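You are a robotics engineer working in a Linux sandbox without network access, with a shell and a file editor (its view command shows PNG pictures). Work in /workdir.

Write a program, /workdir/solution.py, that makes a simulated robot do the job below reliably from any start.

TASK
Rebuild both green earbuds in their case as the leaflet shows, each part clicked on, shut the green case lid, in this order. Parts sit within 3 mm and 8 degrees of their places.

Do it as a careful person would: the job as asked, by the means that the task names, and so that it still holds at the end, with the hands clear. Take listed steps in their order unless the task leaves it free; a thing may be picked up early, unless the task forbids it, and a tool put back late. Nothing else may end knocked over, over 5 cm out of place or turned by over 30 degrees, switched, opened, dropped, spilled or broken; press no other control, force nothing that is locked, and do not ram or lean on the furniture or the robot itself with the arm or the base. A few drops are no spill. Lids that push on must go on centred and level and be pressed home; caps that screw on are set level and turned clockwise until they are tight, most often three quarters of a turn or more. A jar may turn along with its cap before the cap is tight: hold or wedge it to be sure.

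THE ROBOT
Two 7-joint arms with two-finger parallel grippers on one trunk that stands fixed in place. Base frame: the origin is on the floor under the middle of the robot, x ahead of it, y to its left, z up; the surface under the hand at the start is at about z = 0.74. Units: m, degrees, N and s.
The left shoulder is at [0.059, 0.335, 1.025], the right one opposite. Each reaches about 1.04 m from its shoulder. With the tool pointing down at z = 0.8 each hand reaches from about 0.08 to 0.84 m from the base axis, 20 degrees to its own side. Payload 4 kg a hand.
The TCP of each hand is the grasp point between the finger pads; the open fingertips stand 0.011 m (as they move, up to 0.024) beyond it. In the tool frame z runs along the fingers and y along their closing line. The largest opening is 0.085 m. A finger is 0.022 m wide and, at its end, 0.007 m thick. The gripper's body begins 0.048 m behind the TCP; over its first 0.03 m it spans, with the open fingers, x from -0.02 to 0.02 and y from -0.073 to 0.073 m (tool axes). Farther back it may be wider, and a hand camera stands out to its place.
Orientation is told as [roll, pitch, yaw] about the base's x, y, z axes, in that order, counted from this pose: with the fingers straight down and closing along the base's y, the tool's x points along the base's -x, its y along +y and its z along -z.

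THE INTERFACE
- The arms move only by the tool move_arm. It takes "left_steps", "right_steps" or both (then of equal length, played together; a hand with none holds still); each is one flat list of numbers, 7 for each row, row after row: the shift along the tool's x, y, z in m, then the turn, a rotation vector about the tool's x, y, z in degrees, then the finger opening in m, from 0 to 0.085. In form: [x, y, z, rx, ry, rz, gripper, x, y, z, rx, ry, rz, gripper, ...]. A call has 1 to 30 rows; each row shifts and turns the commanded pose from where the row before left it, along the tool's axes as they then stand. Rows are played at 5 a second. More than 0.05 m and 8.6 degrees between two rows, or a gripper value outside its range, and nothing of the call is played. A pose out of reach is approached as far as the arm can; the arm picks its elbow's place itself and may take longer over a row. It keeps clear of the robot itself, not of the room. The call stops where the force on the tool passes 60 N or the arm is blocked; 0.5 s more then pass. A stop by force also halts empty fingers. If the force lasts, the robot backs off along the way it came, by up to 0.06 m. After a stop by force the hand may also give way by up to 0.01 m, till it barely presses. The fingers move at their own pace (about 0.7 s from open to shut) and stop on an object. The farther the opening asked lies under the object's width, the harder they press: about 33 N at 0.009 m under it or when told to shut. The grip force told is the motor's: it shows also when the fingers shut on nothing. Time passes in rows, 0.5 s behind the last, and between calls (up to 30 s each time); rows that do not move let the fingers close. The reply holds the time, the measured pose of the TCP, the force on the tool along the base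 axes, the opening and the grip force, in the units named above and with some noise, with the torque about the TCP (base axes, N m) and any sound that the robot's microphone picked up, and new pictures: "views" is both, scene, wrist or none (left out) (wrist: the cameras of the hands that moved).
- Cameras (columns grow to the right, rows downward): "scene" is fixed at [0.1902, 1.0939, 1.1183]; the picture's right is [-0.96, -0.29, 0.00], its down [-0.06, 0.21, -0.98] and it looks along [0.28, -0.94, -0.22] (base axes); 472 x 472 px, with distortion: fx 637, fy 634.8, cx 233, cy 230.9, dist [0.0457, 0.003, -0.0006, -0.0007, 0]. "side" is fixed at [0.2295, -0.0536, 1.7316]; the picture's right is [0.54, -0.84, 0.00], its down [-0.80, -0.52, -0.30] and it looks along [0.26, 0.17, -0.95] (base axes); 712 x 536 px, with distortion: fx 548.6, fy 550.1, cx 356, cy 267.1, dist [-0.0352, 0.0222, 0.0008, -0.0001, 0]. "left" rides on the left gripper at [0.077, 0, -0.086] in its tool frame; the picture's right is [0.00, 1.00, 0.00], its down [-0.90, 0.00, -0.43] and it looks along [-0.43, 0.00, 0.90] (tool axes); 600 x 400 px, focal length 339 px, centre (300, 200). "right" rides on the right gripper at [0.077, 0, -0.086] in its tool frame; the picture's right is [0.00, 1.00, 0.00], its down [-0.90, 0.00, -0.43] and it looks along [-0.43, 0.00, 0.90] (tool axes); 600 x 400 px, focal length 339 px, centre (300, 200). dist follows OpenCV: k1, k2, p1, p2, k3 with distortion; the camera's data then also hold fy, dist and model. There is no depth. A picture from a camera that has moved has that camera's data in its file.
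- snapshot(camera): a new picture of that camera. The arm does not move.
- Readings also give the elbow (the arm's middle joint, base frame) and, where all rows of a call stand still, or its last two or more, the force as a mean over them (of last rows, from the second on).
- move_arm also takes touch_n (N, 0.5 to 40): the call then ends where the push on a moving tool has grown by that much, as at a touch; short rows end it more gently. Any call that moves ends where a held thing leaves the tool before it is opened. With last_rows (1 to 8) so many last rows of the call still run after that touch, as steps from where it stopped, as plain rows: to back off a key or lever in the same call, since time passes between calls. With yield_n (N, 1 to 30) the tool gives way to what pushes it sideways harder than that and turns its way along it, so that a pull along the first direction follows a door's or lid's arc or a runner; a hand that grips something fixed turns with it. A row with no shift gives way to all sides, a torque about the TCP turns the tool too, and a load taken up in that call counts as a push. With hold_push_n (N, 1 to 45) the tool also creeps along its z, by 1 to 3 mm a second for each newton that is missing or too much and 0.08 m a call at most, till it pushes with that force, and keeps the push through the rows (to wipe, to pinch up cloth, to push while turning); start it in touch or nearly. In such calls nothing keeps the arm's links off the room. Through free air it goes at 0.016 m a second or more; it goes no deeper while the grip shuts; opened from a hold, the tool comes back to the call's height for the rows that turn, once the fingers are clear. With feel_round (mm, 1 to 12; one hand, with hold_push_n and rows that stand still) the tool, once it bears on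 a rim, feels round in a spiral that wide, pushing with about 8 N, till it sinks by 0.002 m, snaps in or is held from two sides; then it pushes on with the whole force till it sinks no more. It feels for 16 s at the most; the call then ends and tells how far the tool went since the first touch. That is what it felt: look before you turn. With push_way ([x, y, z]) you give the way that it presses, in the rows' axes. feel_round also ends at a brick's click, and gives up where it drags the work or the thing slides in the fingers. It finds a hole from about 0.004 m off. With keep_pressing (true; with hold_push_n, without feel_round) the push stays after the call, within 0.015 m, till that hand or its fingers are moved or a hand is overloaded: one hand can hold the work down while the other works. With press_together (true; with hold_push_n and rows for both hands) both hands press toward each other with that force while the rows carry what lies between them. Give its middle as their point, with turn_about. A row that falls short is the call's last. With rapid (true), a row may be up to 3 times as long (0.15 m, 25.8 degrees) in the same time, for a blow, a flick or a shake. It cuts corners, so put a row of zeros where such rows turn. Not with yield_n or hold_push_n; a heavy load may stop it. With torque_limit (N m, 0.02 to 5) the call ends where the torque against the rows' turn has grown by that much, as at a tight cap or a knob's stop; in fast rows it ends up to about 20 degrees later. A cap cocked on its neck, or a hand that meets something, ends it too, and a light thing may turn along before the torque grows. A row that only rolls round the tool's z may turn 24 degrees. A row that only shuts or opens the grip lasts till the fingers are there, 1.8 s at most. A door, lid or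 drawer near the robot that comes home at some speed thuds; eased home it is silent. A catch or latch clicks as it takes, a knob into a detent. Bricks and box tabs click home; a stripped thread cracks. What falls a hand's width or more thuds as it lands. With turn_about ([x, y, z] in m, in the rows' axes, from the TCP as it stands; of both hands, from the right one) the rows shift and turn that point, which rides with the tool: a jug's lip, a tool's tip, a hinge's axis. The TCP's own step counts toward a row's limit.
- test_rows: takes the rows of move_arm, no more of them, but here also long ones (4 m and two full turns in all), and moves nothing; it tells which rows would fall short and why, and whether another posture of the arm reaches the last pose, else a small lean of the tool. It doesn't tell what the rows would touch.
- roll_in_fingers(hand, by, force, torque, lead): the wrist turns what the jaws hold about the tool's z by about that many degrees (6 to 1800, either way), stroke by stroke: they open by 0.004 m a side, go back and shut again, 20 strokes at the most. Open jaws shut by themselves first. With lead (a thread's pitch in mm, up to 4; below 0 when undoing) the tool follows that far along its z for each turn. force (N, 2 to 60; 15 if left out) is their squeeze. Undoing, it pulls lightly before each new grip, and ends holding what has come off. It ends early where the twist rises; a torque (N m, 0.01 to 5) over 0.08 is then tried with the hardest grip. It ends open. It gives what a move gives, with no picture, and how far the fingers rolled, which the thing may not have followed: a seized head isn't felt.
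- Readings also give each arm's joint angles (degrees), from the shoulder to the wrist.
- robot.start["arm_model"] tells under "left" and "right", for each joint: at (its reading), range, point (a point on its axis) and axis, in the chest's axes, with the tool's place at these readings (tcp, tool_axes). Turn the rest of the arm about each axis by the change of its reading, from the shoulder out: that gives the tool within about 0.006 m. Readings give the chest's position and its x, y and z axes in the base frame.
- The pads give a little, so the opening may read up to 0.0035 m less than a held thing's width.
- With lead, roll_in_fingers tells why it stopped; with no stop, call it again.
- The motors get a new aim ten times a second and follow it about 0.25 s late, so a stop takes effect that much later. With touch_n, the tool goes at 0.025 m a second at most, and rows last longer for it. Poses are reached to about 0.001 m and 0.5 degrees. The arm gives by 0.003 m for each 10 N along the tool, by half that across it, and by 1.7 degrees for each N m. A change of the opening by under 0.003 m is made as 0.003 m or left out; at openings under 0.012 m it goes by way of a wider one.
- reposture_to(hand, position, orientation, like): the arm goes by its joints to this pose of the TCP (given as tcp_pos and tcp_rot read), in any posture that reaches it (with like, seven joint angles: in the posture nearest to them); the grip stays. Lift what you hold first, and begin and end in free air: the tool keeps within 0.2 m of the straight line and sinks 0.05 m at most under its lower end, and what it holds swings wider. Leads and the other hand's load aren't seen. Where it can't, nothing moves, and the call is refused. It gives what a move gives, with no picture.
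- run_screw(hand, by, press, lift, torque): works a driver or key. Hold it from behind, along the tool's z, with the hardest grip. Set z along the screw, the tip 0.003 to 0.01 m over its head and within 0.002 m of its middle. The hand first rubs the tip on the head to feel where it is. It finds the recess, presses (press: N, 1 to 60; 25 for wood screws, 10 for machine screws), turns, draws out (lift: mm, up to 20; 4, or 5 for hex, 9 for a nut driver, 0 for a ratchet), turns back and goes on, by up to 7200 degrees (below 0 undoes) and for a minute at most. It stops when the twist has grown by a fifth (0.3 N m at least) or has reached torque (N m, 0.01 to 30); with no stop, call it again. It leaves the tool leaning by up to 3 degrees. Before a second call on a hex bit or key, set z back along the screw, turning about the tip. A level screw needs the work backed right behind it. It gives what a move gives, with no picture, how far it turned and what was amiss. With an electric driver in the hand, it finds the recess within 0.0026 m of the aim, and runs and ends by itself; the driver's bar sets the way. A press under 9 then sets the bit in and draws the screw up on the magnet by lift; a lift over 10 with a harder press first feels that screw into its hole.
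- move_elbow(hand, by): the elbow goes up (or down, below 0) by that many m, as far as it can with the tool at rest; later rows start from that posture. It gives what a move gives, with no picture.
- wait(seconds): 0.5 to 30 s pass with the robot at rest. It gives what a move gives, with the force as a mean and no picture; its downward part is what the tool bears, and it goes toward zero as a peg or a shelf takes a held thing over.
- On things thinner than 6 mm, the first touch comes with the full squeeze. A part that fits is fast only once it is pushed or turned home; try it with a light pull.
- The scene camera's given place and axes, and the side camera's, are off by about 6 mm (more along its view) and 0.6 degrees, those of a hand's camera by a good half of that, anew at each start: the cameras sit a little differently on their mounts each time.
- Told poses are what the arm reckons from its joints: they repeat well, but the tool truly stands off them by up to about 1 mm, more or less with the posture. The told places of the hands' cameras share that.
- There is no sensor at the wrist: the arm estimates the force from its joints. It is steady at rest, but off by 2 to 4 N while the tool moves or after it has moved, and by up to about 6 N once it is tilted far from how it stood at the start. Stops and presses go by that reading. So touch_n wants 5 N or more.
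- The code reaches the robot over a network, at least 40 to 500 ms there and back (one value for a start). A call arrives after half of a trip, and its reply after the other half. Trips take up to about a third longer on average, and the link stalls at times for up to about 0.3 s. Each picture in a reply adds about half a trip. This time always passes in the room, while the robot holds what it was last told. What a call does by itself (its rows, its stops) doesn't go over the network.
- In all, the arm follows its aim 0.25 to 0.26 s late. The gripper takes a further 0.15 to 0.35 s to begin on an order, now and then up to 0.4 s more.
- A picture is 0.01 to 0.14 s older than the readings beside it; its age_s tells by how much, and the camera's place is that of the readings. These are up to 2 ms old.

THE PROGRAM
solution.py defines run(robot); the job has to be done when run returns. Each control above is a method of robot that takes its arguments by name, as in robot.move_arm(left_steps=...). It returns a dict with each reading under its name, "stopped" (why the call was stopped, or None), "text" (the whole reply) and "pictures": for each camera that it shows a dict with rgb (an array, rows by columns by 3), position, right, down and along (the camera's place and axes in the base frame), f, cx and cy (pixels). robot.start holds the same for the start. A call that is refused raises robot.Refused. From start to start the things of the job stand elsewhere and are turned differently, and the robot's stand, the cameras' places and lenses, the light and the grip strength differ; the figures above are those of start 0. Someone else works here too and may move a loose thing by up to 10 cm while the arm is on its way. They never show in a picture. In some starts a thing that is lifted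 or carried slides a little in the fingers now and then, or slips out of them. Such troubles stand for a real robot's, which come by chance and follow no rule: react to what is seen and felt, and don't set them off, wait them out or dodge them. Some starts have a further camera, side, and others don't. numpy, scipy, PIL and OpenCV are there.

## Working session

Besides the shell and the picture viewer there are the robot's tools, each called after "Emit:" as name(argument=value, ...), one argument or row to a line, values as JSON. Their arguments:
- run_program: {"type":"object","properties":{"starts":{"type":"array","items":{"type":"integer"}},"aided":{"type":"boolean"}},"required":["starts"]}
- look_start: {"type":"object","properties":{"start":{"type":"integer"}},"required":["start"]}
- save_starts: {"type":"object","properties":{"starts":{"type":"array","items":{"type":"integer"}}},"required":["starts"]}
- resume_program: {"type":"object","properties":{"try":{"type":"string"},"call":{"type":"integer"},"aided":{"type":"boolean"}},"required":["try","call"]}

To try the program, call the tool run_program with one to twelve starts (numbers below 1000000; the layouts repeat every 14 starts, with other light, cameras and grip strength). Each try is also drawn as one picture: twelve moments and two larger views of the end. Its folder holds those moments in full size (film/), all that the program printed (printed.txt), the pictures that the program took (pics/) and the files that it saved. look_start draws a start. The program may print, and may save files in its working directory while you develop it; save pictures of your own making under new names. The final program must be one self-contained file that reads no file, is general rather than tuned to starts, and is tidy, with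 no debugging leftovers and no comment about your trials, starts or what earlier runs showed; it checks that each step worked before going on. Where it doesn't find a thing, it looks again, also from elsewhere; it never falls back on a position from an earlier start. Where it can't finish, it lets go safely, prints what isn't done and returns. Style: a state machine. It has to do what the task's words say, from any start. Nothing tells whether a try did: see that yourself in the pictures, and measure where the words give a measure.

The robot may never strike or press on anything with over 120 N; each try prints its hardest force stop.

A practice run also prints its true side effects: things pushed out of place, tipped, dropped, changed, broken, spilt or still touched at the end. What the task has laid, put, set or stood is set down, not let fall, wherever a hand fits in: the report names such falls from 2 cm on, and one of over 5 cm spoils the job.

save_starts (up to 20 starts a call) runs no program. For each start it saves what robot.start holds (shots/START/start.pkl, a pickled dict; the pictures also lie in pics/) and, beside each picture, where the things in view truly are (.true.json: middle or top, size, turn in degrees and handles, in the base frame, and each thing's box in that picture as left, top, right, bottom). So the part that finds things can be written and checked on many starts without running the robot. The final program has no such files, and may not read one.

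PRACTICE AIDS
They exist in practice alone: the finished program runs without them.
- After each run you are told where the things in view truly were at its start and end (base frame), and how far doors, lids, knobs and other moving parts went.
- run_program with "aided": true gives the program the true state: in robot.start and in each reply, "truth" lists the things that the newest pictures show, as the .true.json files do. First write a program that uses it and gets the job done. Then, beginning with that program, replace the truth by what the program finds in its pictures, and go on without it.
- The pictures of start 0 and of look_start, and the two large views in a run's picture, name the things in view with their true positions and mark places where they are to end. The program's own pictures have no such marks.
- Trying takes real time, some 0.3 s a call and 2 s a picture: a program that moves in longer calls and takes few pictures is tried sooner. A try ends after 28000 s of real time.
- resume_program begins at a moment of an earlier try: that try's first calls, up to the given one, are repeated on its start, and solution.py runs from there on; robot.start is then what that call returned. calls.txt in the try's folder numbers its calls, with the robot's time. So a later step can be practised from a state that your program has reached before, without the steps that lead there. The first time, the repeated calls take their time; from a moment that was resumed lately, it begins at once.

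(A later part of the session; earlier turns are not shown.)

View /workdir/v/a.png

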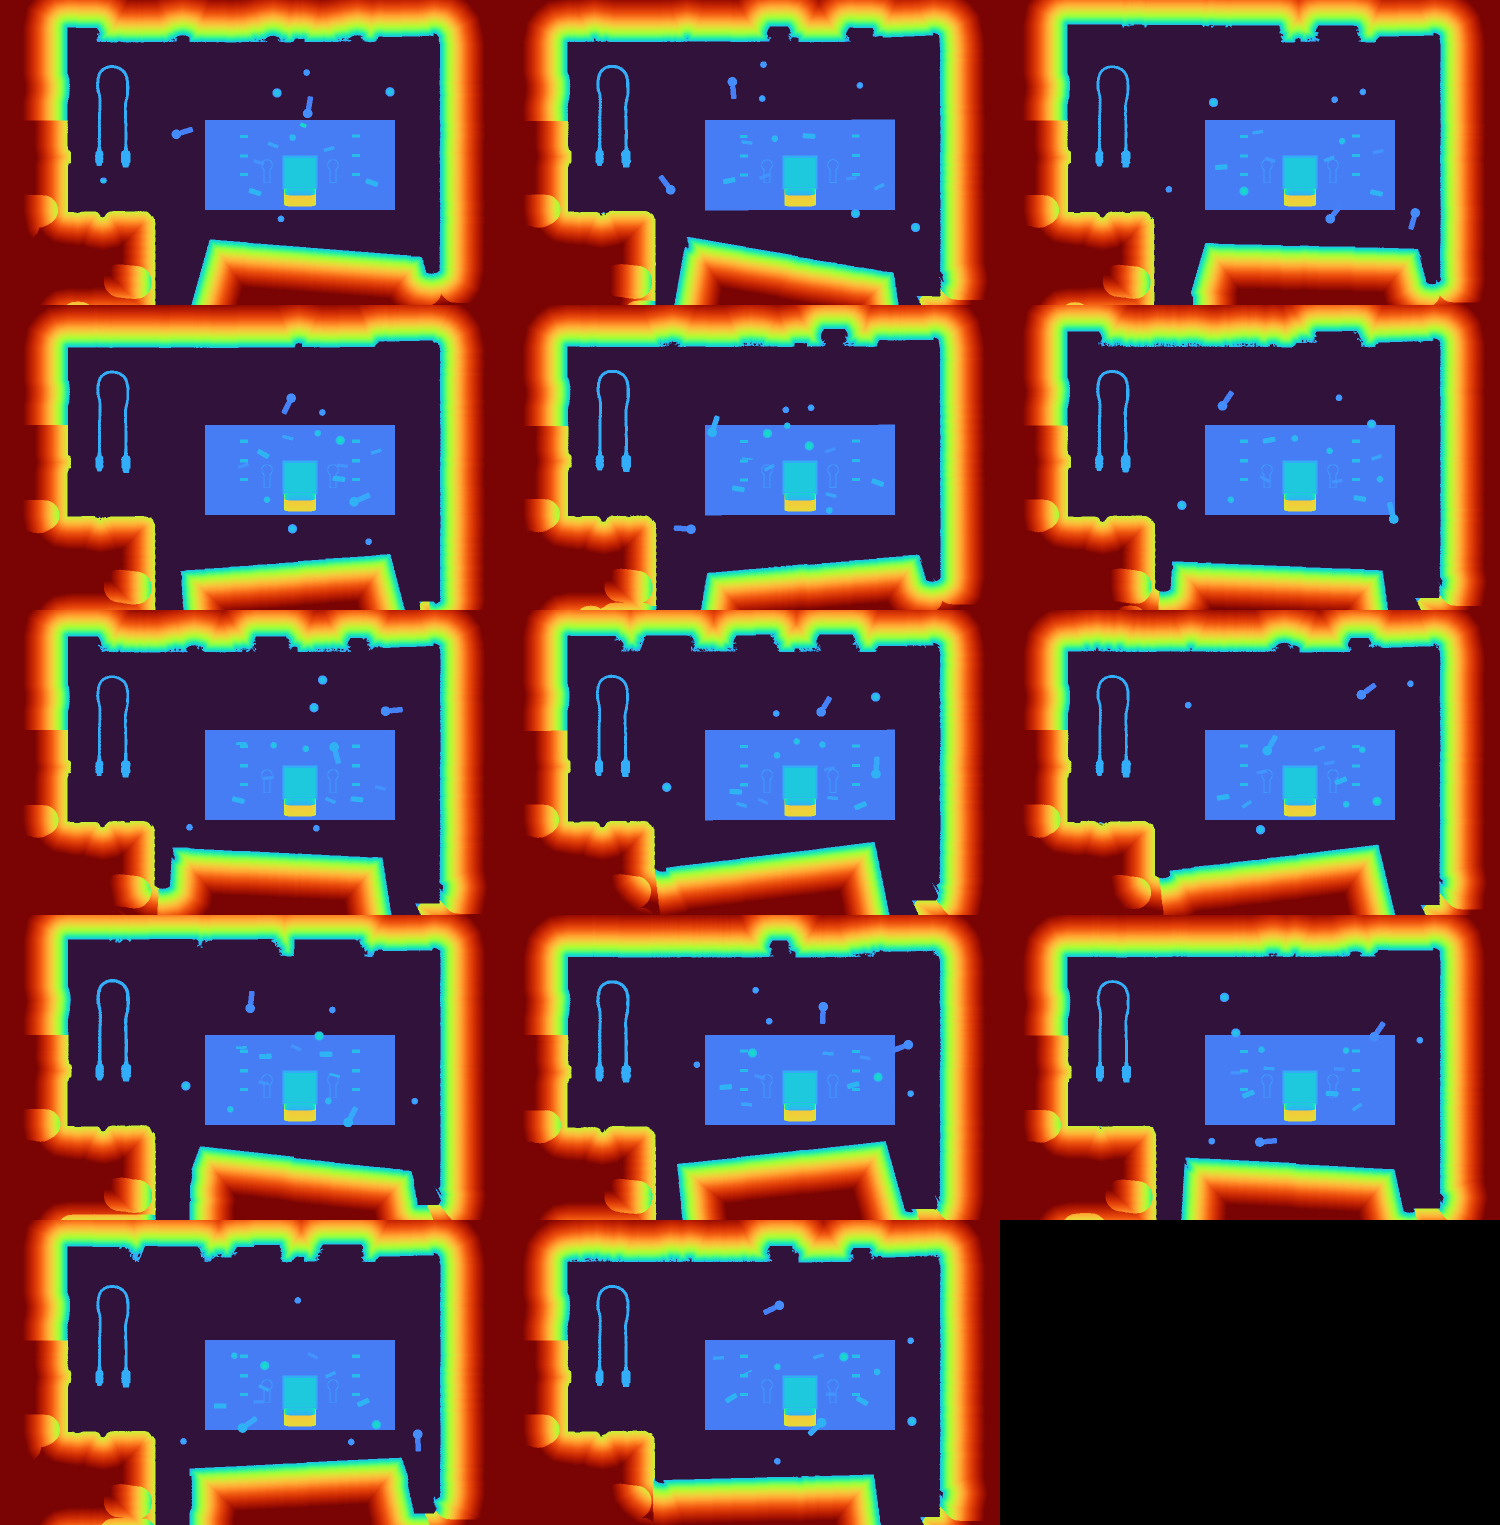

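```bash
cd /workdir; ls; wc -l src/*.py dev/trace.py; cat dev/build.sh; cat src/a_hand.py
```

```text
dev
pics
runs
shots
solution.py
src
start0
v
  201 src/a_hand.py
  204 src/b_things.py
  431 src/c_see.py
  230 src/d_plan.py
  388 src/e_job.py
   53 dev/trace.py
 1507 total
cd /workdir; if [ "$1" = final ]; then cat src/[a-e]_*.py > solution.py; else cat src/[a-e]_*.py dev/trace.py > solution.py; fi; python3 -m py_compile solution.py && rm -rf __pycache__
"""Rebuilds two earbuds in their case, step by step as on the leaflet, and shuts the lid.

Lengths are in mm and angles in degrees. A pose of a hand is (x, y, z, yaw, pitch): the point
between the shut fingertips, the turn about the vertical and the lean about the closing line.
"""
from collections import namedtuple
from functools import lru_cache
from itertools import product

import cv2
import numpy as np
from scipy.ndimage import gaussian_filter1d
from scipy.optimize import least_squares, minimize
from scipy.spatial import ConvexHull
from scipy.spatial.transform import Rotation

# ---------------------------------------------------------------------------------- the hands

TIP = 24.6                  # shut fingertips beyond the TCP
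PAD_HALF, PAD_THICK = 11.0, 6.6
WIDE_OPEN = 85.0
SHOULDER = np.array([59.0, 335.0, 1025.0])
WRIST_BEHIND, ARM_REACH = 335.0, (300.0, 722.0)
USUAL_POSTURE = [-10.0, 30.0, -45.0, 83.0, 21.0, 75.0, 145.0]
YAW_RANGE = (-20.0, 285.0)  # of the left hand; the right one mirrors it
STIFFNESS = 1.85            # N for each mm that the aim lies under the fingertips
UP = np.array([0.0, 0.0, 1.0])
STILL = [0.0] * 6


class Setback(Exception):
    """A step did not go as meant; the text tells what was seen or felt."""


def spin(axis, degrees):
    return Rotation.from_euler(axis, degrees, degrees=True).as_matrix()


def unit(vectors):
    return vectors / np.maximum(np.linalg.norm(vectors, axis=-1, keepdims=True), 1e-9)


def wrap(degrees, period=360.0):
    return (degrees + period / 2) % period - period / 2


def attitude(yaw, pitch=0.0):
    """The tool's axes. A negative pitch lowers the side that bears the camera."""
    c, s = np.cos(np.radians(yaw)), np.sin(np.radians(yaw))
    a, b = np.cos(np.radians(pitch)), np.sin(np.radians(pitch))
    return np.array([[-c * a, -s, -c * b], [-s * a, c, -s * b], [b, 0.0, -a]])


def pose_at(point, yaw, pitch=0.0):
    return np.array([*point, yaw, pitch], float)


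def shifted(pose, by):
    return pose + [*by, 0.0, 0.0]


def at_least(pose, height):
    return shifted(pose, max(0.0, height - pose[2]) * UP)


def drawn_back(opening):
    """How far the fingertips fall back along their arc at this opening."""
    return 57.15 - np.sqrt(57.15 ** 2 - (opening / 2 - 5.8) ** 2)


def between(start, end, step, turn=8.2):
    """Evenly spaced poses after start, up to end, that one row each can reach."""
    span = end - start
    count = int(max(np.linalg.norm(span[:3]) / step, (abs(span[3]) + abs(span[4])) / turn)) + 1
    return [start + span * i / count for i in range(1, count + 1)]


class Hand:
    def __init__(self, robot, side):
        self.robot, self.side = robot, side
        self.sign = 1 if side == 'left' else -1
        self.shoulder = SHOULDER * [1, self.sign, 1]
        self.asked = WIDE_OPEN
        self.sounds = ''
        self.read(robot.start)
        picture = robot.start['pictures'][side]
        self.told_lens_axes = self.axes.T @ picture_axes(picture)
        self.lens_axes = self.told_lens_axes
        self.lens_place = self.axes.T @ (1000 * np.array(picture['position']) - self.pose[:3])

    def read(self, reply):
        self.reply = reply
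        self.axes = spin('xyz', reply[self.side + '_tcp_rot']) @ attitude(0)
        self.tcp = 1000 * np.array(reply[self.side + '_tcp_pos'])
        yaw = np.degrees(np.arctan2(-self.axes[0, 1], self.axes[1, 1]))
        pitch = np.degrees(np.arctan2(self.axes[2, 0], -self.axes[2, 2]))
        self.pose = pose_at(self.tcp + TIP * self.axes[:, 2], self.own_yaw(yaw), pitch)
        self.push = reply[self.side + '_wrist_force'][2]
        self.opening = 1000 * reply[self.side + '_opening']
        self.squeeze = reply[self.side + '_grip_force']
        self.sounds += str(reply.get('heard') or '') + ' '

    def own_yaw(self, yaw):
        """The same heading, counted along the wrist's range."""
        middle = self.sign * np.mean(YAW_RANGE)
        return middle + wrap(yaw - middle)

    def reaches(self, pose):
        wrist = pose[:3] - WRIST_BEHIND * attitude(*pose[3:])[:, 2]
        return (YAW_RANGE[0] <= self.sign * pose[3] <= YAW_RANGE[1]
                and ARM_REACH[0] < np.linalg.norm(wrist - self.shoulder) < ARM_REACH[1])

    def can(self, poses):
        """Asks the robot whether the arm would get through these poses."""
        rows = [row for row in self.rows(poses, 400.0, 80.0) if row is not STILL]
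        return len(rows) <= 30 and 'every row is in reach' in self.robot.test_rows(**self.steps(rows))['text']

    def rows(self, poses, step, turn=8.2):
        """Rows through the poses, with a rest at each so that no corner is cut."""
        rows, last, tcp, axes = [], self.pose, self.tcp, self.axes
        for goal in poses:
            for last in between(last, goal, step, turn):
                new_axes = attitude(*last[3:])
                new_tcp = last[:3] - TIP * new_axes[:, 2]
                turn = Rotation.from_matrix(axes.T @ new_axes).as_rotvec(degrees=True)
                rows.append([*(axes.T @ (new_tcp - tcp)), *turn])
                tcp, axes = new_tcp, new_axes
            rows.append(STILL)
        return rows

    def steps(self, rows):
        flat = [(*np.divide(row[:3], 1000), *row[3:], self.asked / 1000) for row in rows]
        return {self.side + '_steps': [float(value) for row in flat for value in row]}

    def play(self, rows, **options):
        """Plays the rows; tells whether they ran to their end."""
        for first in range(0, len(rows), 30):
            self.read(self.robot.move_arm(**self.steps(rows[first:first + 30]), **options))
            if self.reply['stopped']:
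                return False
        return True

    def go(self, *poses, step=36.0, **options):
        if not self.play(self.rows(poses, step), **options):
            raise Setback(self.reply['stopped'])
        if np.linalg.norm((self.pose - poses[-1])[:3]) > 5:
            raise Setback(f'the {self.side} arm fell short')

    def settle(self, pose, across=0.35, along=0.35):
        """Comes at the pose again and again: each arrival scatters, and tiny steps are lost."""
        if np.abs(pose - self.pose).max() > 1.5:
            self.go(pose, step=12.0)
        for attempt in range(8):
            miss = pose - self.pose
            if np.hypot(*miss[:2]) < across and abs(miss[2]) < along and np.abs(miss[3:]).max() < 0.6:
                return
            turn = Rotation.from_matrix(self.axes.T @ attitude(*pose[3:])).as_rotvec(degrees=True)
            gain = max(0.35, 0.8 / (attempt + 1)) if np.abs(miss[:3]).max() < 0.8 else 0.9
            rise = self.axes.T @ (2.5 * UP)
            self.play([[*(rise + gain * self.axes.T @ miss[:3]), *(gain * turn)], [*-rise, 0, 0, 0], STILL])

    def nudge(self, by, rest=2):
        """Shifts the aim, whether or not the fingers can follow."""
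        self.play([[*(self.axes.T @ by), 0, 0, 0]] + [STILL] * rest)

    def touch(self, depth):
        """Goes down until something is met; tells whether that happened."""
        if self.play(self.rows([shifted(self.pose, -depth * UP)], 1.0), touch_n=6):
            return False
        self.nudge(-1.1 * UP)
        return True

    def press(self, force):
        """Bears down harder step by step, until something snaps or the force is reached."""
        for _ in range(int(force / 2) + 3):
            if 'snap' in self.sounds or self.push > force:
                break
            self.nudge(-1.6 * UP)

    def ease(self):
        """Takes the aim back up to where the fingers are."""
        if self.push > 3:
            self.nudge((self.push - 2) / STIFFNESS * UP, rest=1)

    def holds(self):
        return self.squeeze > 2.0 and self.opening > 1.5

    def jaws(self, opening):
        self.asked = opening
        self.play([STILL])
        self.play([STILL] * 2)

    def picture(self):
        self.play([STILL], views='wrist')
        return self.reply['pictures'][self.side]


def picture_axes(picture):
    axes = np.array([picture['right'], picture['down'], picture['along']]).T
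    return Rotation.from_matrix(axes).as_matrix()
```

```bash
cd /workdir; cat src/b_things.py
```

```text
# ------------------------------------------------------------------------------------ the things

BENCH = 740.0
MAT_TOP, RIM_TOP = BENCH + 4.0, BENCH + 13.0
MAT_SIZE = np.array([180.0, 380.0])
CASE_ON_MAT = np.array([15.0, 0.0, 0.0])
CASE_SIZE, CASE_CORNER = np.array([58.4, 62.2]), 13.0
HINGE = np.array([30.0, 0.0, 13.0])
LID_DEPTH, LID_OPEN = 22.0, 106.0
WELLS = (13.5, -13.5)
HEAD_X, STEM_X = -11.3, 11.0

GREEN, GOLD, BLUE, PALE, DARK, LIGHT, GREY = range(7)
STEEL, FOIL = 7, 8          # these look pale and light only where they face up
GRAIN = 0.7


def spread(low, high, gap):
    count = max(1, int(round((high - low) / gap)))
    return low + (np.arange(count) + 0.5) * (high - low) / count


def rounded_outline(size, corner, gap):
    """Points round a rectangle with rounded corners, about its middle."""
    angles = np.radians(np.linspace(0, 90, 12))
    arcs = []
    for quarter in range(4):
        ways = np.c_[np.cos(angles + quarter * np.pi / 2), np.sin(angles + quarter * np.pi / 2)]
        arcs.append(np.sign(ways.sum(0)) * (size / 2 - corner) + corner * ways)
    ring = np.vstack(arcs + arcs[:1])[:4 * len(angles) + 1]
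    lengths = np.r_[0, np.cumsum(np.linalg.norm(np.diff(ring, axis=0), axis=1))]
    ticks = spread(0, lengths[-1], gap)
    return np.c_[np.interp(ticks, lengths, ring[:, 0]), np.interp(ticks, lengths, ring[:, 1])]


def raised(outline, *heights):
    return np.vstack([np.c_[outline, np.full(len(outline), height)] for height in heights])


def solid(core, profile, x=0.0):
    """Patches (place, normal times area, colour) of a rectangle with a profile swept round it.

    The profile goes up the outside in steps of (overhang, height, colour from there on).
    """
    core = np.array(core, float)
    face = np.array(list(product(*[spread(-s / 2, s / 2, GRAIN) for s in core])))
    patches = [(*place, z, 0, 0, side * np.prod(core) / len(face), colour)
               for side, (_, z, colour) in ((-1, profile[0]), (1, profile[-1])) for place in face]
    for (r0, z0, colour), (r1, z1, _) in zip(profile, profile[1:]):
        shares = spread(0, 1, GRAIN / np.hypot(r1 - r0, z1 - z0))
        for share in shares:
            r, z = r0 + share * (r1 - r0), z0 + share * (z1 - z0)
            ring = rounded_outline(core + 2 * r, r, GRAIN)
            steps = (np.roll(ring, -1, 0) - np.roll(ring, 1, 0)) / (2 * len(shares))
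            patches += [(*place, z, dy * (z1 - z0), -dx * (z1 - z0), np.hypot(dx, dy) * (r0 - r1), colour)
                        for place, (dx, dy) in zip(ring, steps)]
    return np.array(patches) + [x, 0, 0, 0, 0, 0, 0]


def block(size, colour, x=0.0, z=0.0):
    return solid(size[:2], [(0, z, colour), (0, z + size[2], colour)], x)


def plate(size, x, y, height):
    """Points all over a level rectangle."""
    return raised(np.array(list(product(*[spread(-s / 2, s / 2, GRAIN) for s in size]))) + [x, y], height)


def fixture_points():
    """The tops of the two nests, the six rests and the case's bed, in the mat's frame."""
    nest = np.vstack([rounded_outline(np.array(size) + wall, corner, 0.5) + [x, 0] for wall in (-0.7, 0.7)
                      for size, corner, x in (((21.0, 21.0), 10.0, 0.0), ((26.6, 11.8), 0.1, 22.1))])
    nest = nest[(np.abs(nest[:, 0] - 10) > 3) | (np.abs(nest[:, 1]) > 5)]
    tops = [plate((68, 70), *CASE_ON_MAT[:2], 9.0)]
    for side in (-1, 1):
        tops += [raised(nest + [0, side * 66], 7.0)] + [plate((5.8, 15), x, side * 112, 11.0) for x in (-57.5, -18.5, 19.3)]
    return np.vstack(tops)


MAT_RING = raised(rounded_outline(MAT_SIZE, 1.0, 6.0), MAT_TOP - BENCH)
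CASE_RING = raised(rounded_outline(CASE_SIZE, CASE_CORNER, 1.5), RIM_TOP - BENCH)
PRINTS = [plate((12, 60), -77, 0, 4.0)] + [plate((6, 6), x, y, 4.5) for x in (-79.5, 79.5) for y in (-180, 180)]


def body_shape():
    stem = solid((21.0, 5.6), [(0, 0, GREEN), (1.4, 0, GREEN), (2.2, 2, GREEN), (2.2, 4.2, GREEN), (0, 4.2, GREEN)], -0.9)
    head = solid((0, 0), [(0, 0, GREEN), (8.3, 0, GREEN), (9.1, 2, GREEN), (9.1, 5.5, GREEN), (0, 5.5, GREEN)], HEAD_X - STEM_X)
    return np.vstack([stem, head])


def battery_shape():
    pieces = [block((14.8, 5.8, 4.1), STEEL)]
    for side in (-1, 1):
        pieces += [block((2.4, 5.8, 4.1), GOLD, side * 8.6), block((0.5, 5.8, 4.1), STEEL, side * 10.05)]
    patches = np.vstack(pieces)
    patches[patches[:, 5] < 0, 6] = STEEL
    return patches[(np.abs(patches[:, 3]) < 0.3) | (np.abs(patches[:, 0]) > 10.2)]


def board_shape():
    plate = block((20.5, 5.9, 1.6), BLUE)
    fitted = [(0.0, (4.9, 4.9, 0.6), GREY)]
    for side in (-1, 1):
        fitted += [(side * 4.95, (2.2, 3.1, 0.7), LIGHT), (side * 8.5, (1.8, 4.1, 0.6), FOIL)]
    pieces = []
    for x, size, colour in fitted:
        piece = block(size, colour, x, 1.6)
        pieces.append(piece[piece[:, 5] > 0])
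        covered = (np.abs(plate[:, :2] - [x, 0]) < np.divide(size[:2], 2)).all(1) & (plate[:, 5] > 0)
        plate = plate[~covered]
    return np.vstack([plate] + pieces)


def stem_lid_shape():
    return solid((20.2, 5.3), [(0, 0, GREEN), (1.5, 0, GREEN), (2, 1.5, GREEN), (2, 5, GREEN), (1.3, 5.8, GREEN), (0, 6, GREEN)])


def speaker_shape():
    return solid((0, 0), [(0, 0, STEEL), (6.1, 0, STEEL), (6.1, 6.3, STEEL), (5.1, 6.3, GOLD), (0, 6.3, GOLD)])


def dome_shape():
    return solid((0, 0), [(0, 0, GREEN), (8.9, 0, GREEN), (8.9, 2.2, GREEN), (8.5, 5.7, GREEN), (6.9, 8.7, GREEN),
                          (4.4, 10.7, GREEN), (2.8, 11.3, GREY), (2.8, 12.5, GREY), (0, 12.5, GREY)])


def ear_tip_shape():
    return solid((0, 0), [(0, 0, DARK), (2.6, 0, PALE), (5.3, 0, PALE), (6.2, 2.7, PALE), (5.9, 5, PALE), (4.8, 6.8, PALE),
                          (3.0, 8.1, PALE), (1.8, 8.5, DARK), (0, 8.5, DARK)])


class Kind:
    """A sort of part. Its origin lies under the spot where it is gripped, its x runs along it."""

    def __init__(self, name, patches, symmetry, rolls, seat, recipe):
        self.name, self.symmetry, self.rolls, self.seat, self.recipe = name, symmetry, rolls, seat, recipe
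        self.points = patches[:, :3].astype(np.float32)
        self.normals = patches[:, 3:6].astype(np.float32)
        colours = patches[:, 6].astype(int)
        self.metal = colours >= STEEL
        self.colours = np.select([colours == STEEL, colours == FOIL], [PALE, LIGHT], colours)
        self.mark = GREEN if GREEN in colours else BLUE if BLUE in colours else LIGHT
        self.hull = self.points[ConvexHull(self.points).vertices]
        self.middle = (self.hull.min(0) + self.hull.max(0)) / 2
        self.size = np.ptp(self.hull, axis=0)
        self.round = symmetry == 0
        self.handle = self.points[:, 0] > -12.8


# How a part is held to go in: the openings before, on and after it, the height of the fingertips
# over its foot, the lean of the tool, and the force with which it is pushed in while still held.
Recipe = namedtuple('Recipe', 'opening squeeze release lift pitch push')

BODY = Kind('earbud body', body_shape(), 360, (0,), (STEM_X, 9), Recipe(20, 6.5, 19, 1.1, 0, 4))
BATTERY = Kind('stick battery', battery_shape(), 180, (0, 90, 180), (STEM_X, 11), Recipe(13, 4.7, 14, 0.9, 0, 5))
BOARD = Kind('stem board', board_shape(), 180, (0, 90, 180), (STEM_X, 15), Recipe(13, 4.7, 14, 0, -12, 6))
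STEM_LID = Kind('stem lid', stem_lid_shape(), 180, (0, 90), (STEM_X, 13), Recipe(18, 6.5, 21, 1.3, 0, 13))
SPEAKER = Kind('speaker', speaker_shape(), 0, (0, 90, 180), (HEAD_X, 12), Recipe(22, 9, 20, 3.0, 0, 9))
DOME = Kind('dome', dome_shape(), 0, (0, 120), (HEAD_X, 14), Recipe(28, 14, 23.5, 3.3, 0, 13))
EAR_TIP = Kind('ear tip', ear_tip_shape(), 0, (0, 123, 180), (HEAD_X, 23), Recipe(22, 8, 20, 2.0, 0, 10))
LEAFLET_ORDER = (BODY, BATTERY, BOARD, STEM_LID, SPEAKER, DOME, EAR_TIP)


class Frame(namedtuple('Frame', 'place axes')):
    def out(self, points):
        return np.asarray(points) @ self.axes.T + self.place

    def into(self, points):
        return (np.asarray(points) - self.place) @ self.axes

    def carrying(self, other):
        """Where the other frame is, given in this one."""
        return Frame(self.out(other.place), self.axes @ other.axes)

    def seeing(self, other):
        """The other frame, given in this one."""
        return Frame(self.into(other.place), self.axes.T @ other.axes)

    @property
    def yaw(self):
        return np.degrees(np.arctan2(self.axes[1, 0], self.axes[0, 0]))

    @property
    def tilt(self):
        return np.degrees(np.arccos(np.clip(self.axes[2, 2], -1, 1)))


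def tool_at(pose):
    return Frame(pose[:3], attitude(*pose[3:]))


def on_bench(x, y, yaw):
    return Frame(np.array([x, y, BENCH]), spin('z', yaw))


def open_lid_points():
    """The walls of the open lid, in the case's frame."""
    shut = raised(rounded_outline(CASE_SIZE, CASE_CORNER, 1.0), *(HINGE[2] + np.arange(LID_DEPTH + 1)))
    return (shut - HINGE) @ spin('y', LID_OPEN).T + HINGE


LID = open_lid_points()
```

```bash
cd /workdir; cat src/c_see.py
```

```text
# ---------------------------------------------------------------------------------------- seeing

FOCUS, CENTRE = 339.2, np.array([299.5, 199.5])
MAT_COLOUR, BENCH_COLOUR = np.array([170.0, 77.0, 55.0]), np.array([70.0, 70.0, 70.0])


def grown(mask, radius):
    """The mask dilated by radius, or eroded if that is below 0."""
    disc = cv2.getStructuringElement(cv2.MORPH_ELLIPSE, (2 * abs(radius) + 1,) * 2)
    return (cv2.dilate if radius > 0 else cv2.erode)(mask.astype(np.uint8), disc) > 0


def blobs(mask, least):
    """The connected pieces of a mask with at least that many cells, largest first."""
    count, labels, stats, _ = cv2.connectedComponentsWithStats(mask.astype(np.uint8))
    order = sorted(range(1, count), key=lambda i: -stats[i, cv2.CC_STAT_AREA])
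    return [labels == i for i in order if stats[i, cv2.CC_STAT_AREA] >= least]


def sampled(image, pixels):
    return cv2.remap(image, pixels.astype(np.float32), None, cv2.INTER_LINEAR)


def to_pixels(seen):
    return CENTRE + FOCUS * seen[..., :2] / np.maximum(seen[..., 2:], 5.0)


def coverage(rgb, core):
    """The share of each pixel that the colour of the core covers, against what lies round it."""
    def mean_over(mask):
        weight = cv2.GaussianBlur(mask.astype(np.float32), (0, 0), 2.0)
        return cv2.GaussianBlur(rgb * mask[..., None], (0, 0), 2.0) / (weight[..., None] + 1e-9)

    inner, outer = grown(core, -1), grown(core, 1)
    own = mean_over(inner + np.float32(0.05) * core)
    other = mean_over(~grown(core, 2) + np.float32(0.02) * ~core)
    share = np.sum((rgb - other) * (own - other), 2) / (np.sum((own - other) ** 2, 2) + 1)
    return np.where(grown(core, -2), 1, np.clip(share, 0, 1) * grown(outer, 1))


class Shot:
    """A picture of a hand's camera, with the place that it was taken from."""

    def __init__(self, hand, picture=None):
        picture = picture or hand.picture()
        self.rgb = picture['rgb'].astype(np.float32)
        axes = picture_axes(picture) @ hand.told_lens_axes.T
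        self.tool = Frame(hand.tcp + TIP * axes[:, 2], axes)
        self.lens = Frame(self.tool.out(hand.lens_place), axes @ hand.lens_axes)
        self.opening = hand.opening
        self.hidden = np.zeros(self.rgb.shape[:2], bool)
        for side in (-1, 1):
            inner, back = self.opening / 2, drawn_back(self.opening)
            for half, outer, near, far in ((PAD_HALF, PAD_THICK, 0, 38), (15, 34, 33, 60), (21, 34, 48, 85)):
                corners = product((-half, half), (side * inner, side * (inner + outer)), (-back - near, -back - far))
                self.hidden |= self.outline(self.tool.out(list(corners)))
        self.hidden = grown(self.hidden, 1)

    def pixels(self, points):
        return to_pixels(self.lens.into(points))

    def outline(self, points):
        mask = np.zeros(self.rgb.shape[:2], np.uint8)
        hull = cv2.convexHull(np.round(16 * self.pixels(points)).astype(np.int32))
        return cv2.fillConvexPoly(mask, hull, 1, shift=4) > 0

    def ground(self, pixels, height):
        rays = np.concatenate([(pixels - CENTRE) / FOCUS, np.ones_like(pixels[..., :1])], -1) @ self.lens.axes.T
        return self.lens.place + rays * (height - self.lens.place[2]) / np.minimum(rays[..., 2:], -0.05)

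    def shows(self, points):
        return sampled((~self.hidden).astype(np.float32), self.pixels(points)[None])[0] > 0.99

    def sort_colours(self, bench):
        """Evens out light and colour cast against the mat and the bench, then tells the colours apart."""
        rows, columns = np.indices(self.hidden.shape)
        off_mat = (np.abs(bench.mat.into(self.ground(np.dstack([columns, rows]), MAT_TOP))[..., :2]) - MAT_SIZE / 2).max(2)
        ratio = self.rgb / np.where(off_mat[..., None] < 0, MAT_COLOUR, BENCH_COLOUR)
        plain = ~self.hidden & (np.abs(np.log(ratio + 1e-3)).max(2) < 0.4) & (off_mat < 200)
        gain = np.median(ratio[plain], 0) if plain.sum() > 500 else np.ones(3)
        glare = np.clip((self.rgb.max(2, keepdims=True) - 235) / 20, 0, 1)
        self.even = (self.rgb / (gain + glare * (gain.mean() - gain))).astype(np.float32)
        red, green, blue = cv2.split(cv2.GaussianBlur(self.even, (0, 0), 0.6))
        greenness = (green - red) / (green + red + 20)
        yellowness = green - blue - 0.25 * (red - green)
        is_green = (greenness > 0.05) & (yellowness > 5)
        is_green |= grown(grown(is_green, 6), -6) & (green > 150) & (greenness > -0.05)
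        is_gold = (yellowness > 20) & ~grown(is_green, 2)
        is_blue = (yellowness < -16) & (green < 150)
        coloured = is_green | is_gold | is_blue
        is_grey = (greenness > -0.12) & ~coloured
        is_pale = is_grey & (green > 112) & ~grown(is_green, 1)
        is_dark = is_grey & (green <= 112)
        is_blue |= (green < 70) & (blue > 0.6 * red + 4) & (off_mat < -2)
        self.cores = [is_green, is_gold, is_blue, is_pale, is_dark, is_gold | is_grey & (green > 80), is_grey]

        lid = grown(self.outline(bench.case.out(LID)), 2)
        case = grown(self.outline(bench.case.out(np.vstack([CASE_RING, CASE_RING - 6 * UP]))), 2)
        prints = grown(sum(self.outline(bench.mat.out(points)) for points in PRINTS), 2) & ~coloured
        self.blind = [self.hidden | lid | unsure for unsure in (case, False, False, prints, prints, prints, prints)]
        floor = np.where(is_grey | coloured | is_blue, is_dark & (off_mat > -3), off_mat < 5)
        self.things = ~(floor | self.hidden | lid | case | prints)
        return self

    def evidence(self, point):
        """For each colour, from -1 to 1, how well the pixels round the point show it; 0 where they cannot tell."""
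        half = int(FOCUS * 48 / np.linalg.norm(point - self.lens.place))
        corner = np.clip(self.pixels(point) - half, 0, np.array(self.hidden.shape[::-1]) - 8).astype(int)
        window = np.s_[corner[1]:corner[1] + 2 * half, corner[0]:corner[0] + 2 * half]
        layers = [(2 * coverage(self.even[window], core[window]) - 1) * ~blind[window]
                  for core, blind in zip(self.cores, self.blind)]
        layers = [cv2.GaussianBlur(layer.astype(np.float32), (0, 0), 0.7) for layer in layers]
        return Evidence(self.lens, corner - 1, np.pad(layers, ((0, 0), (1, 1), (1, 1))))

    def sort_things(self):
        """Splits what is not floor into blobs that may be parts, large things, and scraps of either at an edge."""
        edge = grown(np.pad(self.hidden[1:-1, 1:-1], 1, constant_values=True), 2)
        small, large, cut = [], np.zeros_like(edge), np.zeros_like(edge)
        for blob in blobs(grown(grown(self.things, 1), -1), 20):
            if np.ptp(self.ground(np.argwhere(blob)[:, ::-1], MAT_TOP), axis=0).max() > 85:
                large |= blob
            elif (blob & edge).any():
                cut |= blob
            else:
                small.append(blob)
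        return small, large, cut


Evidence = namedtuple('Evidence', 'lens corner layers')
Part = namedtuple('Part', 'kind frame score match')


def strongest_edges(rgb, pixels, normals, reach):
    """Where, and how strongly, the colour changes most along each normal."""
    steps = np.arange(-reach - 1, reach + 1.01, 0.25)
    lines = pixels[:, None] + steps[:, None] * normals[:, None]
    along = normals[:, None, ::-1] * [-1, 1]
    profile = sum(sampled(rgb, lines + k * along) for k in (-1, 0, 1)) / 3
    change = gaussian_filter1d(np.linalg.norm(profile[:, 8:] - profile[:, :-8], axis=2), 1.5, axis=1)
    steps, rows = steps[4:-4], np.arange(len(pixels))
    peak = np.argmax(change * np.exp(-(steps / reach) ** 2 / 2), 1)
    for _ in range(4):
        peak = np.clip(peak, 1, len(steps) - 2)
        before, best, after = (change[rows, peak + k] for k in (-1, 0, 1))
        found = steps[peak] + 0.25 * np.clip((before - after) / np.minimum(2 * (before - 2 * best + after), -1e-6), -1, 1)
        peak = peak + np.argmax([before, best, after], 0) - 1
    return pixels + found[:, None] * normals, best


def fit_edges(shots, drawn, values, reaches, trust):
    """Finds the values at which the edges drawn(shot, values) lie on those of the pictures.

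    An edge is a pair of pixels close together. Also gives the share of the edges that were found.
    """
    start = values
    for reach in reaches:
        targets = []
        for shot in shots:
            pixels, onward = drawn(shot, values)
            normals = unit(onward - pixels)[:, ::-1] * [1, -1]
            found, strength = strongest_edges(shot.rgb, pixels, normals, reach)
            targets.append((shot, found, normals * np.clip(strength / 40, 0, 1)[:, None]))

        def misses(trial):
            return np.concatenate([np.sum((drawn(shot, trial)[0] - found) * normals, 1)
                                   for shot, found, normals in targets] + [(trial - start) * trust])

        values = least_squares(misses, values, loss='cauchy', f_scale=reach / 6).x
    weights = np.concatenate([np.linalg.norm(normals, axis=1) for _, _, normals in targets])
    return values, np.mean((np.abs(misses(values)[:len(weights)]) < 0.7 * weights) & (weights > 0.25))


def finger_edges(opening):
    """Points on the outline of the finger pads, and points just beside them, in the tool's frame."""
    inner, outer, tip = opening / 2 + 0.09, opening / 2 + 6.59, -4.03 - drawn_back(opening)
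    top, half = tip - 33.95, 11.04
    lines = [((half, inner + 1.5, tip), (half, outer, tip), 5), ((half, outer, tip), (half, outer + 0.12, top), 14),
             ((-11, inner, tip - 2), (-11, inner, top), 14), ((half, inner + 2, top), (half, outer, top), 4)]
    shares = [np.linspace(0.12, 0.88, count)[:, None] for _, _, count in lines]
    return [np.vstack([(np.add(a, (share + ahead) * np.subtract(b, a))) * [1, side, 1]
                       for (a, b, _), share in zip(lines, shares) for side in (-1, 1)]) for ahead in (0, 0.01)]


def fit_lens(hand, shots):
    """Corrects the camera's mount until the fingers show where they are."""
    def mount(values):
        return Frame(hand.lens_place + values[3:], hand.lens_axes @ spin('xyz', values[:3]))

    def drawn(shot, values):
        return [to_pixels(mount(values).into(points)) for points in finger_edges(shot.opening)]

    shifts = np.array(list(product(np.arange(-6, 6.1, 0.75), np.arange(-6, 6.1, 0.75), np.arange(-15, 15.1, 1.5))))
    lined_up = 0
    for shot in shots:
        redness = cv2.GaussianBlur(np.clip(shot.rgb[..., 0] - shot.rgb[..., 1], 20, 50), (0, 0), 2.0)
        seen = mount(np.zeros(6)).into(finger_edges(shot.opening)[0])
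        lined_up += sampled(np.hypot(*np.gradient(redness)), to_pixels(seen - shifts[:, None])).sum(1)
    start = np.r_[0, 0, 0, hand.lens_axes @ shifts[np.argmax(lined_up)]]
    values, share = fit_edges(shots, drawn, start, (5, 4, 3, 2, 2), np.repeat([0.5, 0.03], 3))
    return mount(values), share


def fit_outline(shots, ring, guess, reaches, keep):
    """The frame on the bench in which the kept points of a ring lie on edges of the pictures."""
    ends = ring, ring + 0.02 * (np.roll(ring, -1, 0) - np.roll(ring, 1, 0))
    kept = {shot: keep & shot.shows(guess.out(ring)) for shot in shots}

    def drawn(shot, values):
        return [shot.pixels(on_bench(*values).out(points[kept[shot]])) for points in ends]

    shots = [shot for shot in shots if kept[shot].sum() > 8]
    if not shots:
        return guess, 0.0
    values, share = fit_edges(shots, drawn, np.array([*guess.place[:2], guess.yaw]), reaches, 0.02)
    return on_bench(*values), share


def red_patch(shot):
    """The outline on the bench of the largest red patch of a picture, if there is one."""
    red, green, blue = cv2.split(cv2.GaussianBlur(shot.rgb, (0, 0), 1.0))
    for patch in blobs((red > 1.6 * green + 5) & (red > 1.6 * blue) & (green < 2.2 * blue), 2500):
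        return shot.ground(np.argwhere(patch)[::7, ::-1], MAT_TOP)[:, :2].astype(np.float32)


def agreement(kind, places, turns, views, skip=1):
    """The area, in square mm a view, that speaks for each pose less that which speaks against it; and their sum."""
    score, area = 0.0, 0.0
    points, normals = kind.points[::skip], skip * kind.normals[::skip]
    skyward = np.clip(2.5 * turns[:, 2].astype(np.float32) @ unit(normals).T - 0.75, 0, 1)
    weights = np.where(kind.metal[::skip], skyward, np.float32(1))
    for lens, corner, layers in views:
        axes = np.swapaxes(lens.axes.T @ turns, 1, 2).astype(np.float32)
        seen = points @ axes + lens.into(places).astype(np.float32)[:, None]
        eyes = np.einsum('kij,ki->kj', turns, unit(lens.place - places)).astype(np.float32)
        facing = weights * np.maximum(eyes @ normals.T, 0)
        pixels = np.clip(to_pixels(seen) - corner, 0, np.array(layers.shape[:0:-1]) - 1)
        pixels[..., 1] += kind.colours[::skip] * layers.shape[1]
        shown = facing * sampled(layers.reshape(-1, layers.shape[2]), pixels)
        score, area = score + shown.sum(1), area + np.abs(shown).sum(1)
    return score / len(views), area / len(views)


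def climb(kind, views, poses, start, steps):
    """Betters the values that poses(values) turns into places and turns, until the pictures agree best."""
    probes = np.vstack([np.zeros(len(start)), np.diag(steps), -np.diag(steps)])

    def cost(scaled):
        places, turns, penalty = poses(start + scaled * steps + probes)
        costs = penalty - agreement(kind, places, turns, views)[0]
        return float(costs[0]), (costs[1:len(start) + 1] - costs[len(start) + 1:]).astype(float) / 2

    best = minimize(cost, np.zeros(len(start)), jac=True, method='L-BFGS-B',
                    options={'maxfun': 40, 'ftol': 1e-4, 'gtol': 0.01, 'maxls': 5})
    places, turns, _ = poses((start + best.x * steps)[None])
    score, area = agreement(kind, places, turns, views)
    return Part(kind, Frame(places[0], turns[0]), -best.fun, score[0] / max(area[0], 15.0))


def lowest(kind, turns):
    return (turns[:, 2] @ kind.hull.T).min(1)


def fit_lying(kind, views, middles, floor, tilt=0.0):
    """The best pose, starting from these middles, for a part that lies on the floor, rolled over by tilt."""
    def poses(values):
        turns = spin('z', values[:, 2:]) @ spin('x', tilt)
        places = np.c_[values[:, :2] - (turns @ kind.middle)[:, :2], floor - lowest(kind, turns)]
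        return places, turns, 0.0

    period = kind.symmetry if tilt in (0, 180) else 360
    trials = np.array([(*middle[:2], yaw) for middle in middles for yaw in np.arange(0, max(period, 1), 20.0)])
    start = trials[np.argmax(agreement(kind, *poses(trials)[:2], views[:2], skip=7)[0])]
    return climb(kind, views, poses, start, np.array([0.25, 0.25, 1.5]))


def fit_free(part, views, floor, roll=0.0):
    """The best pose near that of the part, however it leans."""
    kind, middle = part.kind, part.frame.out(part.kind.middle)
    axes = part.frame.axes @ spin('x', roll)
    middle[2] = max(middle[2], floor - lowest(kind, axes[None])[0] + (axes @ kind.middle)[2])

    def poses(values):
        turns = axes @ Rotation.from_rotvec(values[:, 3:], degrees=True).as_matrix()
        places = values[:, :3] - turns @ kind.middle
        sunk = np.maximum(floor - 0.3 - places[:, 2] - lowest(kind, turns), 0)
        lean = np.degrees(np.arccos(np.clip(turns[:, 2] @ part.frame.axes[2], -1, 1)))
        return places, turns, 10 * sunk ** 2 + 0.002 * abs(part.score) * np.hypot(lean, 2)

    steps = np.array([0.25, 0.25, 0.35, *np.degrees(0.7 / np.hypot(np.roll(kind.size, 1), np.roll(kind.size, 2)))])
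    return climb(kind, views, poses, np.r_[middle, 0, 0, 0], steps)


def fit_shifted(part, views, ways, axis):
    """The part shifted along the ways and turned about the axis, as fits best; also the shifts and the turn."""
    def poses(values):
        turns = Rotation.from_rotvec(values[:, -1:] * axis, degrees=True).as_matrix() @ part.frame.axes
        return part.frame.place + values[:, :-1] @ ways, turns, 0.15 * np.hypot(values[:, -1], 1)

    trials = np.array([(*shifts, 0) for shifts in product(np.arange(-6.0, 6.1), repeat=len(ways))])
    start = trials[np.argmax(agreement(part.kind, *poses(trials)[:2], views, skip=3)[0])]
    fit = climb(part.kind, views, poses, start, np.array([0.25] * len(ways) + [1.5]))
    turn = Rotation.from_matrix(fit.frame.axes @ part.frame.axes.T).as_rotvec(degrees=True) @ axis
    return fit, ways @ (fit.frame.place - part.frame.place), turn


def likelihood(part):
    """The score, less a little for a part that is not the right way up."""
    return part.score - 0.1 * abs(part.score) * (part.frame.tilt > 45)


def middle_of(part):
    return part.frame.out(part.kind.middle)


def around(point, reach):
    return point + np.array(list(product((-reach, 0, reach), (-reach, 0, reach), (0,))))


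def lying_fits(mark, views, middles, floor):
    return [fit_lying(kind, views, middles, floor, roll) for kind in LEAFLET_ORDER if kind.mark == mark for roll in kind.rolls]


def identify(shot, blob, shots, bench):
    """The part that explains a blob best, in the pictures that show its place."""
    seen = shot.ground(np.argwhere(blob)[:, ::-1], MAT_TOP + 1)
    point = seen.mean(0)
    near = sorted(shots, key=lambda other: (other is not shot, np.linalg.norm(other.lens.place - point)))
    views = [other.evidence(point) for other in near if other.shows(point[None])[0]][:3]
    middles = 3.0 * np.unique(np.round(seen[:, :2] / 3.0), axis=0)
    for mark in (GREEN, BLUE, LIGHT):
        if shot.cores[mark][blob].mean() > 0.2:
            return max(lying_fits(mark, views, middles, bench.floor(point)), key=likelihood)


def find_parts(shots, bench):
    """All loose parts that the pictures show, the surest first."""
    spots = [(shot, blob, shot.ground(np.argwhere(blob).mean(0)[::-1], MAT_TOP))
             for shot in shots for blob in shot.sort_things()[0]]
    parts = []
    for shot, blob, point in sorted(spots, key=lambda spot: np.linalg.norm(spot[0].lens.place - spot[2])):
        pixel_area = (np.linalg.norm(shot.lens.place - point) / FOCUS) ** 2
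        while bench.clutter.under(point, 7) < BENCH + 18 and shot.shows(point[None])[0]:
            explained = sum((shot.outline(part.frame.out(part.kind.hull)) for part in parts), np.zeros(blob.shape))
            rest = blobs(blob & ~grown(explained, 3), 25 / pixel_area)
            part = rest and identify(shot, rest[0], shots, bench)
            if (not part or part.match < (-0.2 if part.kind is BOARD else 0.18) or abs(part.score) < 1
                    or any(np.linalg.norm(middle_of(part) - middle_of(other)) < 5 for other in parts)):
                break
            parts.append(part)
    return sorted(parts, key=lambda part: -part.match)


def examine(part, shots, bench):
    """The part as close pictures show it, and whether it stands upright by itself on an even floor."""
    point = middle_of(part)
    views, floor = [shot.evidence(point) for shot in shots], bench.floor(point)
    fits = lying_fits(part.kind.mark, views, around(point, 2.5), floor)
    lying = max(fits, key=likelihood)
    if np.all(np.abs(bench.relief(without=part).under(lying.frame.out(lying.kind.points), 1) - floor) < 0.1):
        upright = lying.frame.tilt < 1
        return (lying if upright or not lying.kind.round else fit_free(lying, views, floor)), upright
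    fits = [fit for fit in fits if fit.kind is lying.kind]
    floor = min(bench.floor(corner) for corner in lying.frame.out(lying.kind.hull))
    leaning = [fit_free(fit, views, floor) for fit in fits] + [fit_free(fits[0], views, floor, roll) for roll in (-45, 45)]
    return max(leaning, key=likelihood), False


class Relief:
    """Heights over a grid of square millimetres."""
    SHAPE = (850, 1150)

    def __init__(self, corner, heights):
        self.corner, self.widened = corner, {0: heights.astype(np.float32)}

    def cells(self, points):
        cells = (points[..., :2] - self.corner).astype(int)
        return np.clip(cells[..., 0], 0, self.SHAPE[0] - 1), np.clip(cells[..., 1], 0, self.SHAPE[1] - 1)

    def plus(self, *clouds):
        heights = self.widened[0].copy()
        for points in clouds:
            np.maximum.at(heights, self.cells(points), points[:, 2].astype(np.float32))
        return Relief(self.corner, heights)

    def under(self, points, margin):
        """The greatest height within the margin round each point."""
        if margin not in self.widened:
            disc = np.hypot(*np.mgrid[-margin:margin + 1, -margin:margin + 1]) < margin + 0.5
            self.widened[margin] = cv2.dilate(self.widened[0], disc.astype(np.uint8))
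        return self.widened[margin][self.cells(points)]


class Bench:
    """What is known of the mat, the case, the parts and whatever else is in the way."""

    def __init__(self, mat):
        self.mat, self.case = mat, Frame(mat.out(CASE_ON_MAT), mat.axes)
        self.clutter = Relief(mat.place[:2] - (420, 650), np.full(Relief.SHAPE, BENCH))
        self.loose, self.built = [], []
        self.mat_points = np.vstack([plate(MAT_SIZE, 0, 0, MAT_TOP - BENCH), fixture_points()])
        self.case_points = np.vstack([plate(CASE_SIZE, 0, 0, RIM_TOP - BENCH), LID])

    def floor(self, point):
        return MAT_TOP if np.all(np.abs(self.mat.into(point)[:2]) < MAT_SIZE / 2) else BENCH

    def relief(self, without=None):
        parts = [part.frame.out(part.kind.points) for part in self.loose + self.built if part is not without]
        return self.clutter.plus(self.mat.out(self.mat_points), self.case.out(self.case_points), *parts)

    def map_clutter(self, shots):
        """Guesses heights for all that is not seen to be open floor.

        Thin things lie low, a bright sheet may lean up steeply, other wide things rise at once.
        """
        places = np.dstack([*(np.indices(Relief.SHAPE) + self.clutter.corner[:, None, None]), np.full(Relief.SHAPE, BENCH)])
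        nearest, seen = np.full(Relief.SHAPE, np.inf), np.zeros((*Relief.SHAPE, 3), np.float32)
        for shot in shots:
            _, large, cut = shot.sort_things()
            layers = sampled(np.dstack([~(shot.hidden | cut), ~large, shot.even.min(2) > 95]).astype(np.float32), shot.pixels(places))
            distance = np.where(layers[..., 0] > 0.99, np.linalg.norm(places - shot.lens.place, axis=2), np.inf)
            seen[distance < nearest] = layers[distance < nearest]
            nearest = np.minimum(nearest, distance)
        on_mat = self.mat.into(places)[..., :2]
        free = (seen[..., 1] > 0.5) & (np.abs(on_mat) < MAT_SIZE / 2 + 275).all(2)
        free &= grown(blobs(grown(free, -15), 0)[0], 21)
        wide = grown(grown(~free, -12), 15) & ~free
        sheet = grown(grown(grown(seen[..., 2] > 0.5, 2), -10), 30) | (on_mat[..., 0] < -MAT_SIZE[0] / 2)
        depth = cv2.distanceTransform(wide.astype(np.uint8), cv2.DIST_L2, 5)
        self.clutter = Relief(self.clutter.corner, BENCH + ~free * np.minimum(9 + 42 * (wide & ~sheet) + 1.8 * depth, 170))
```

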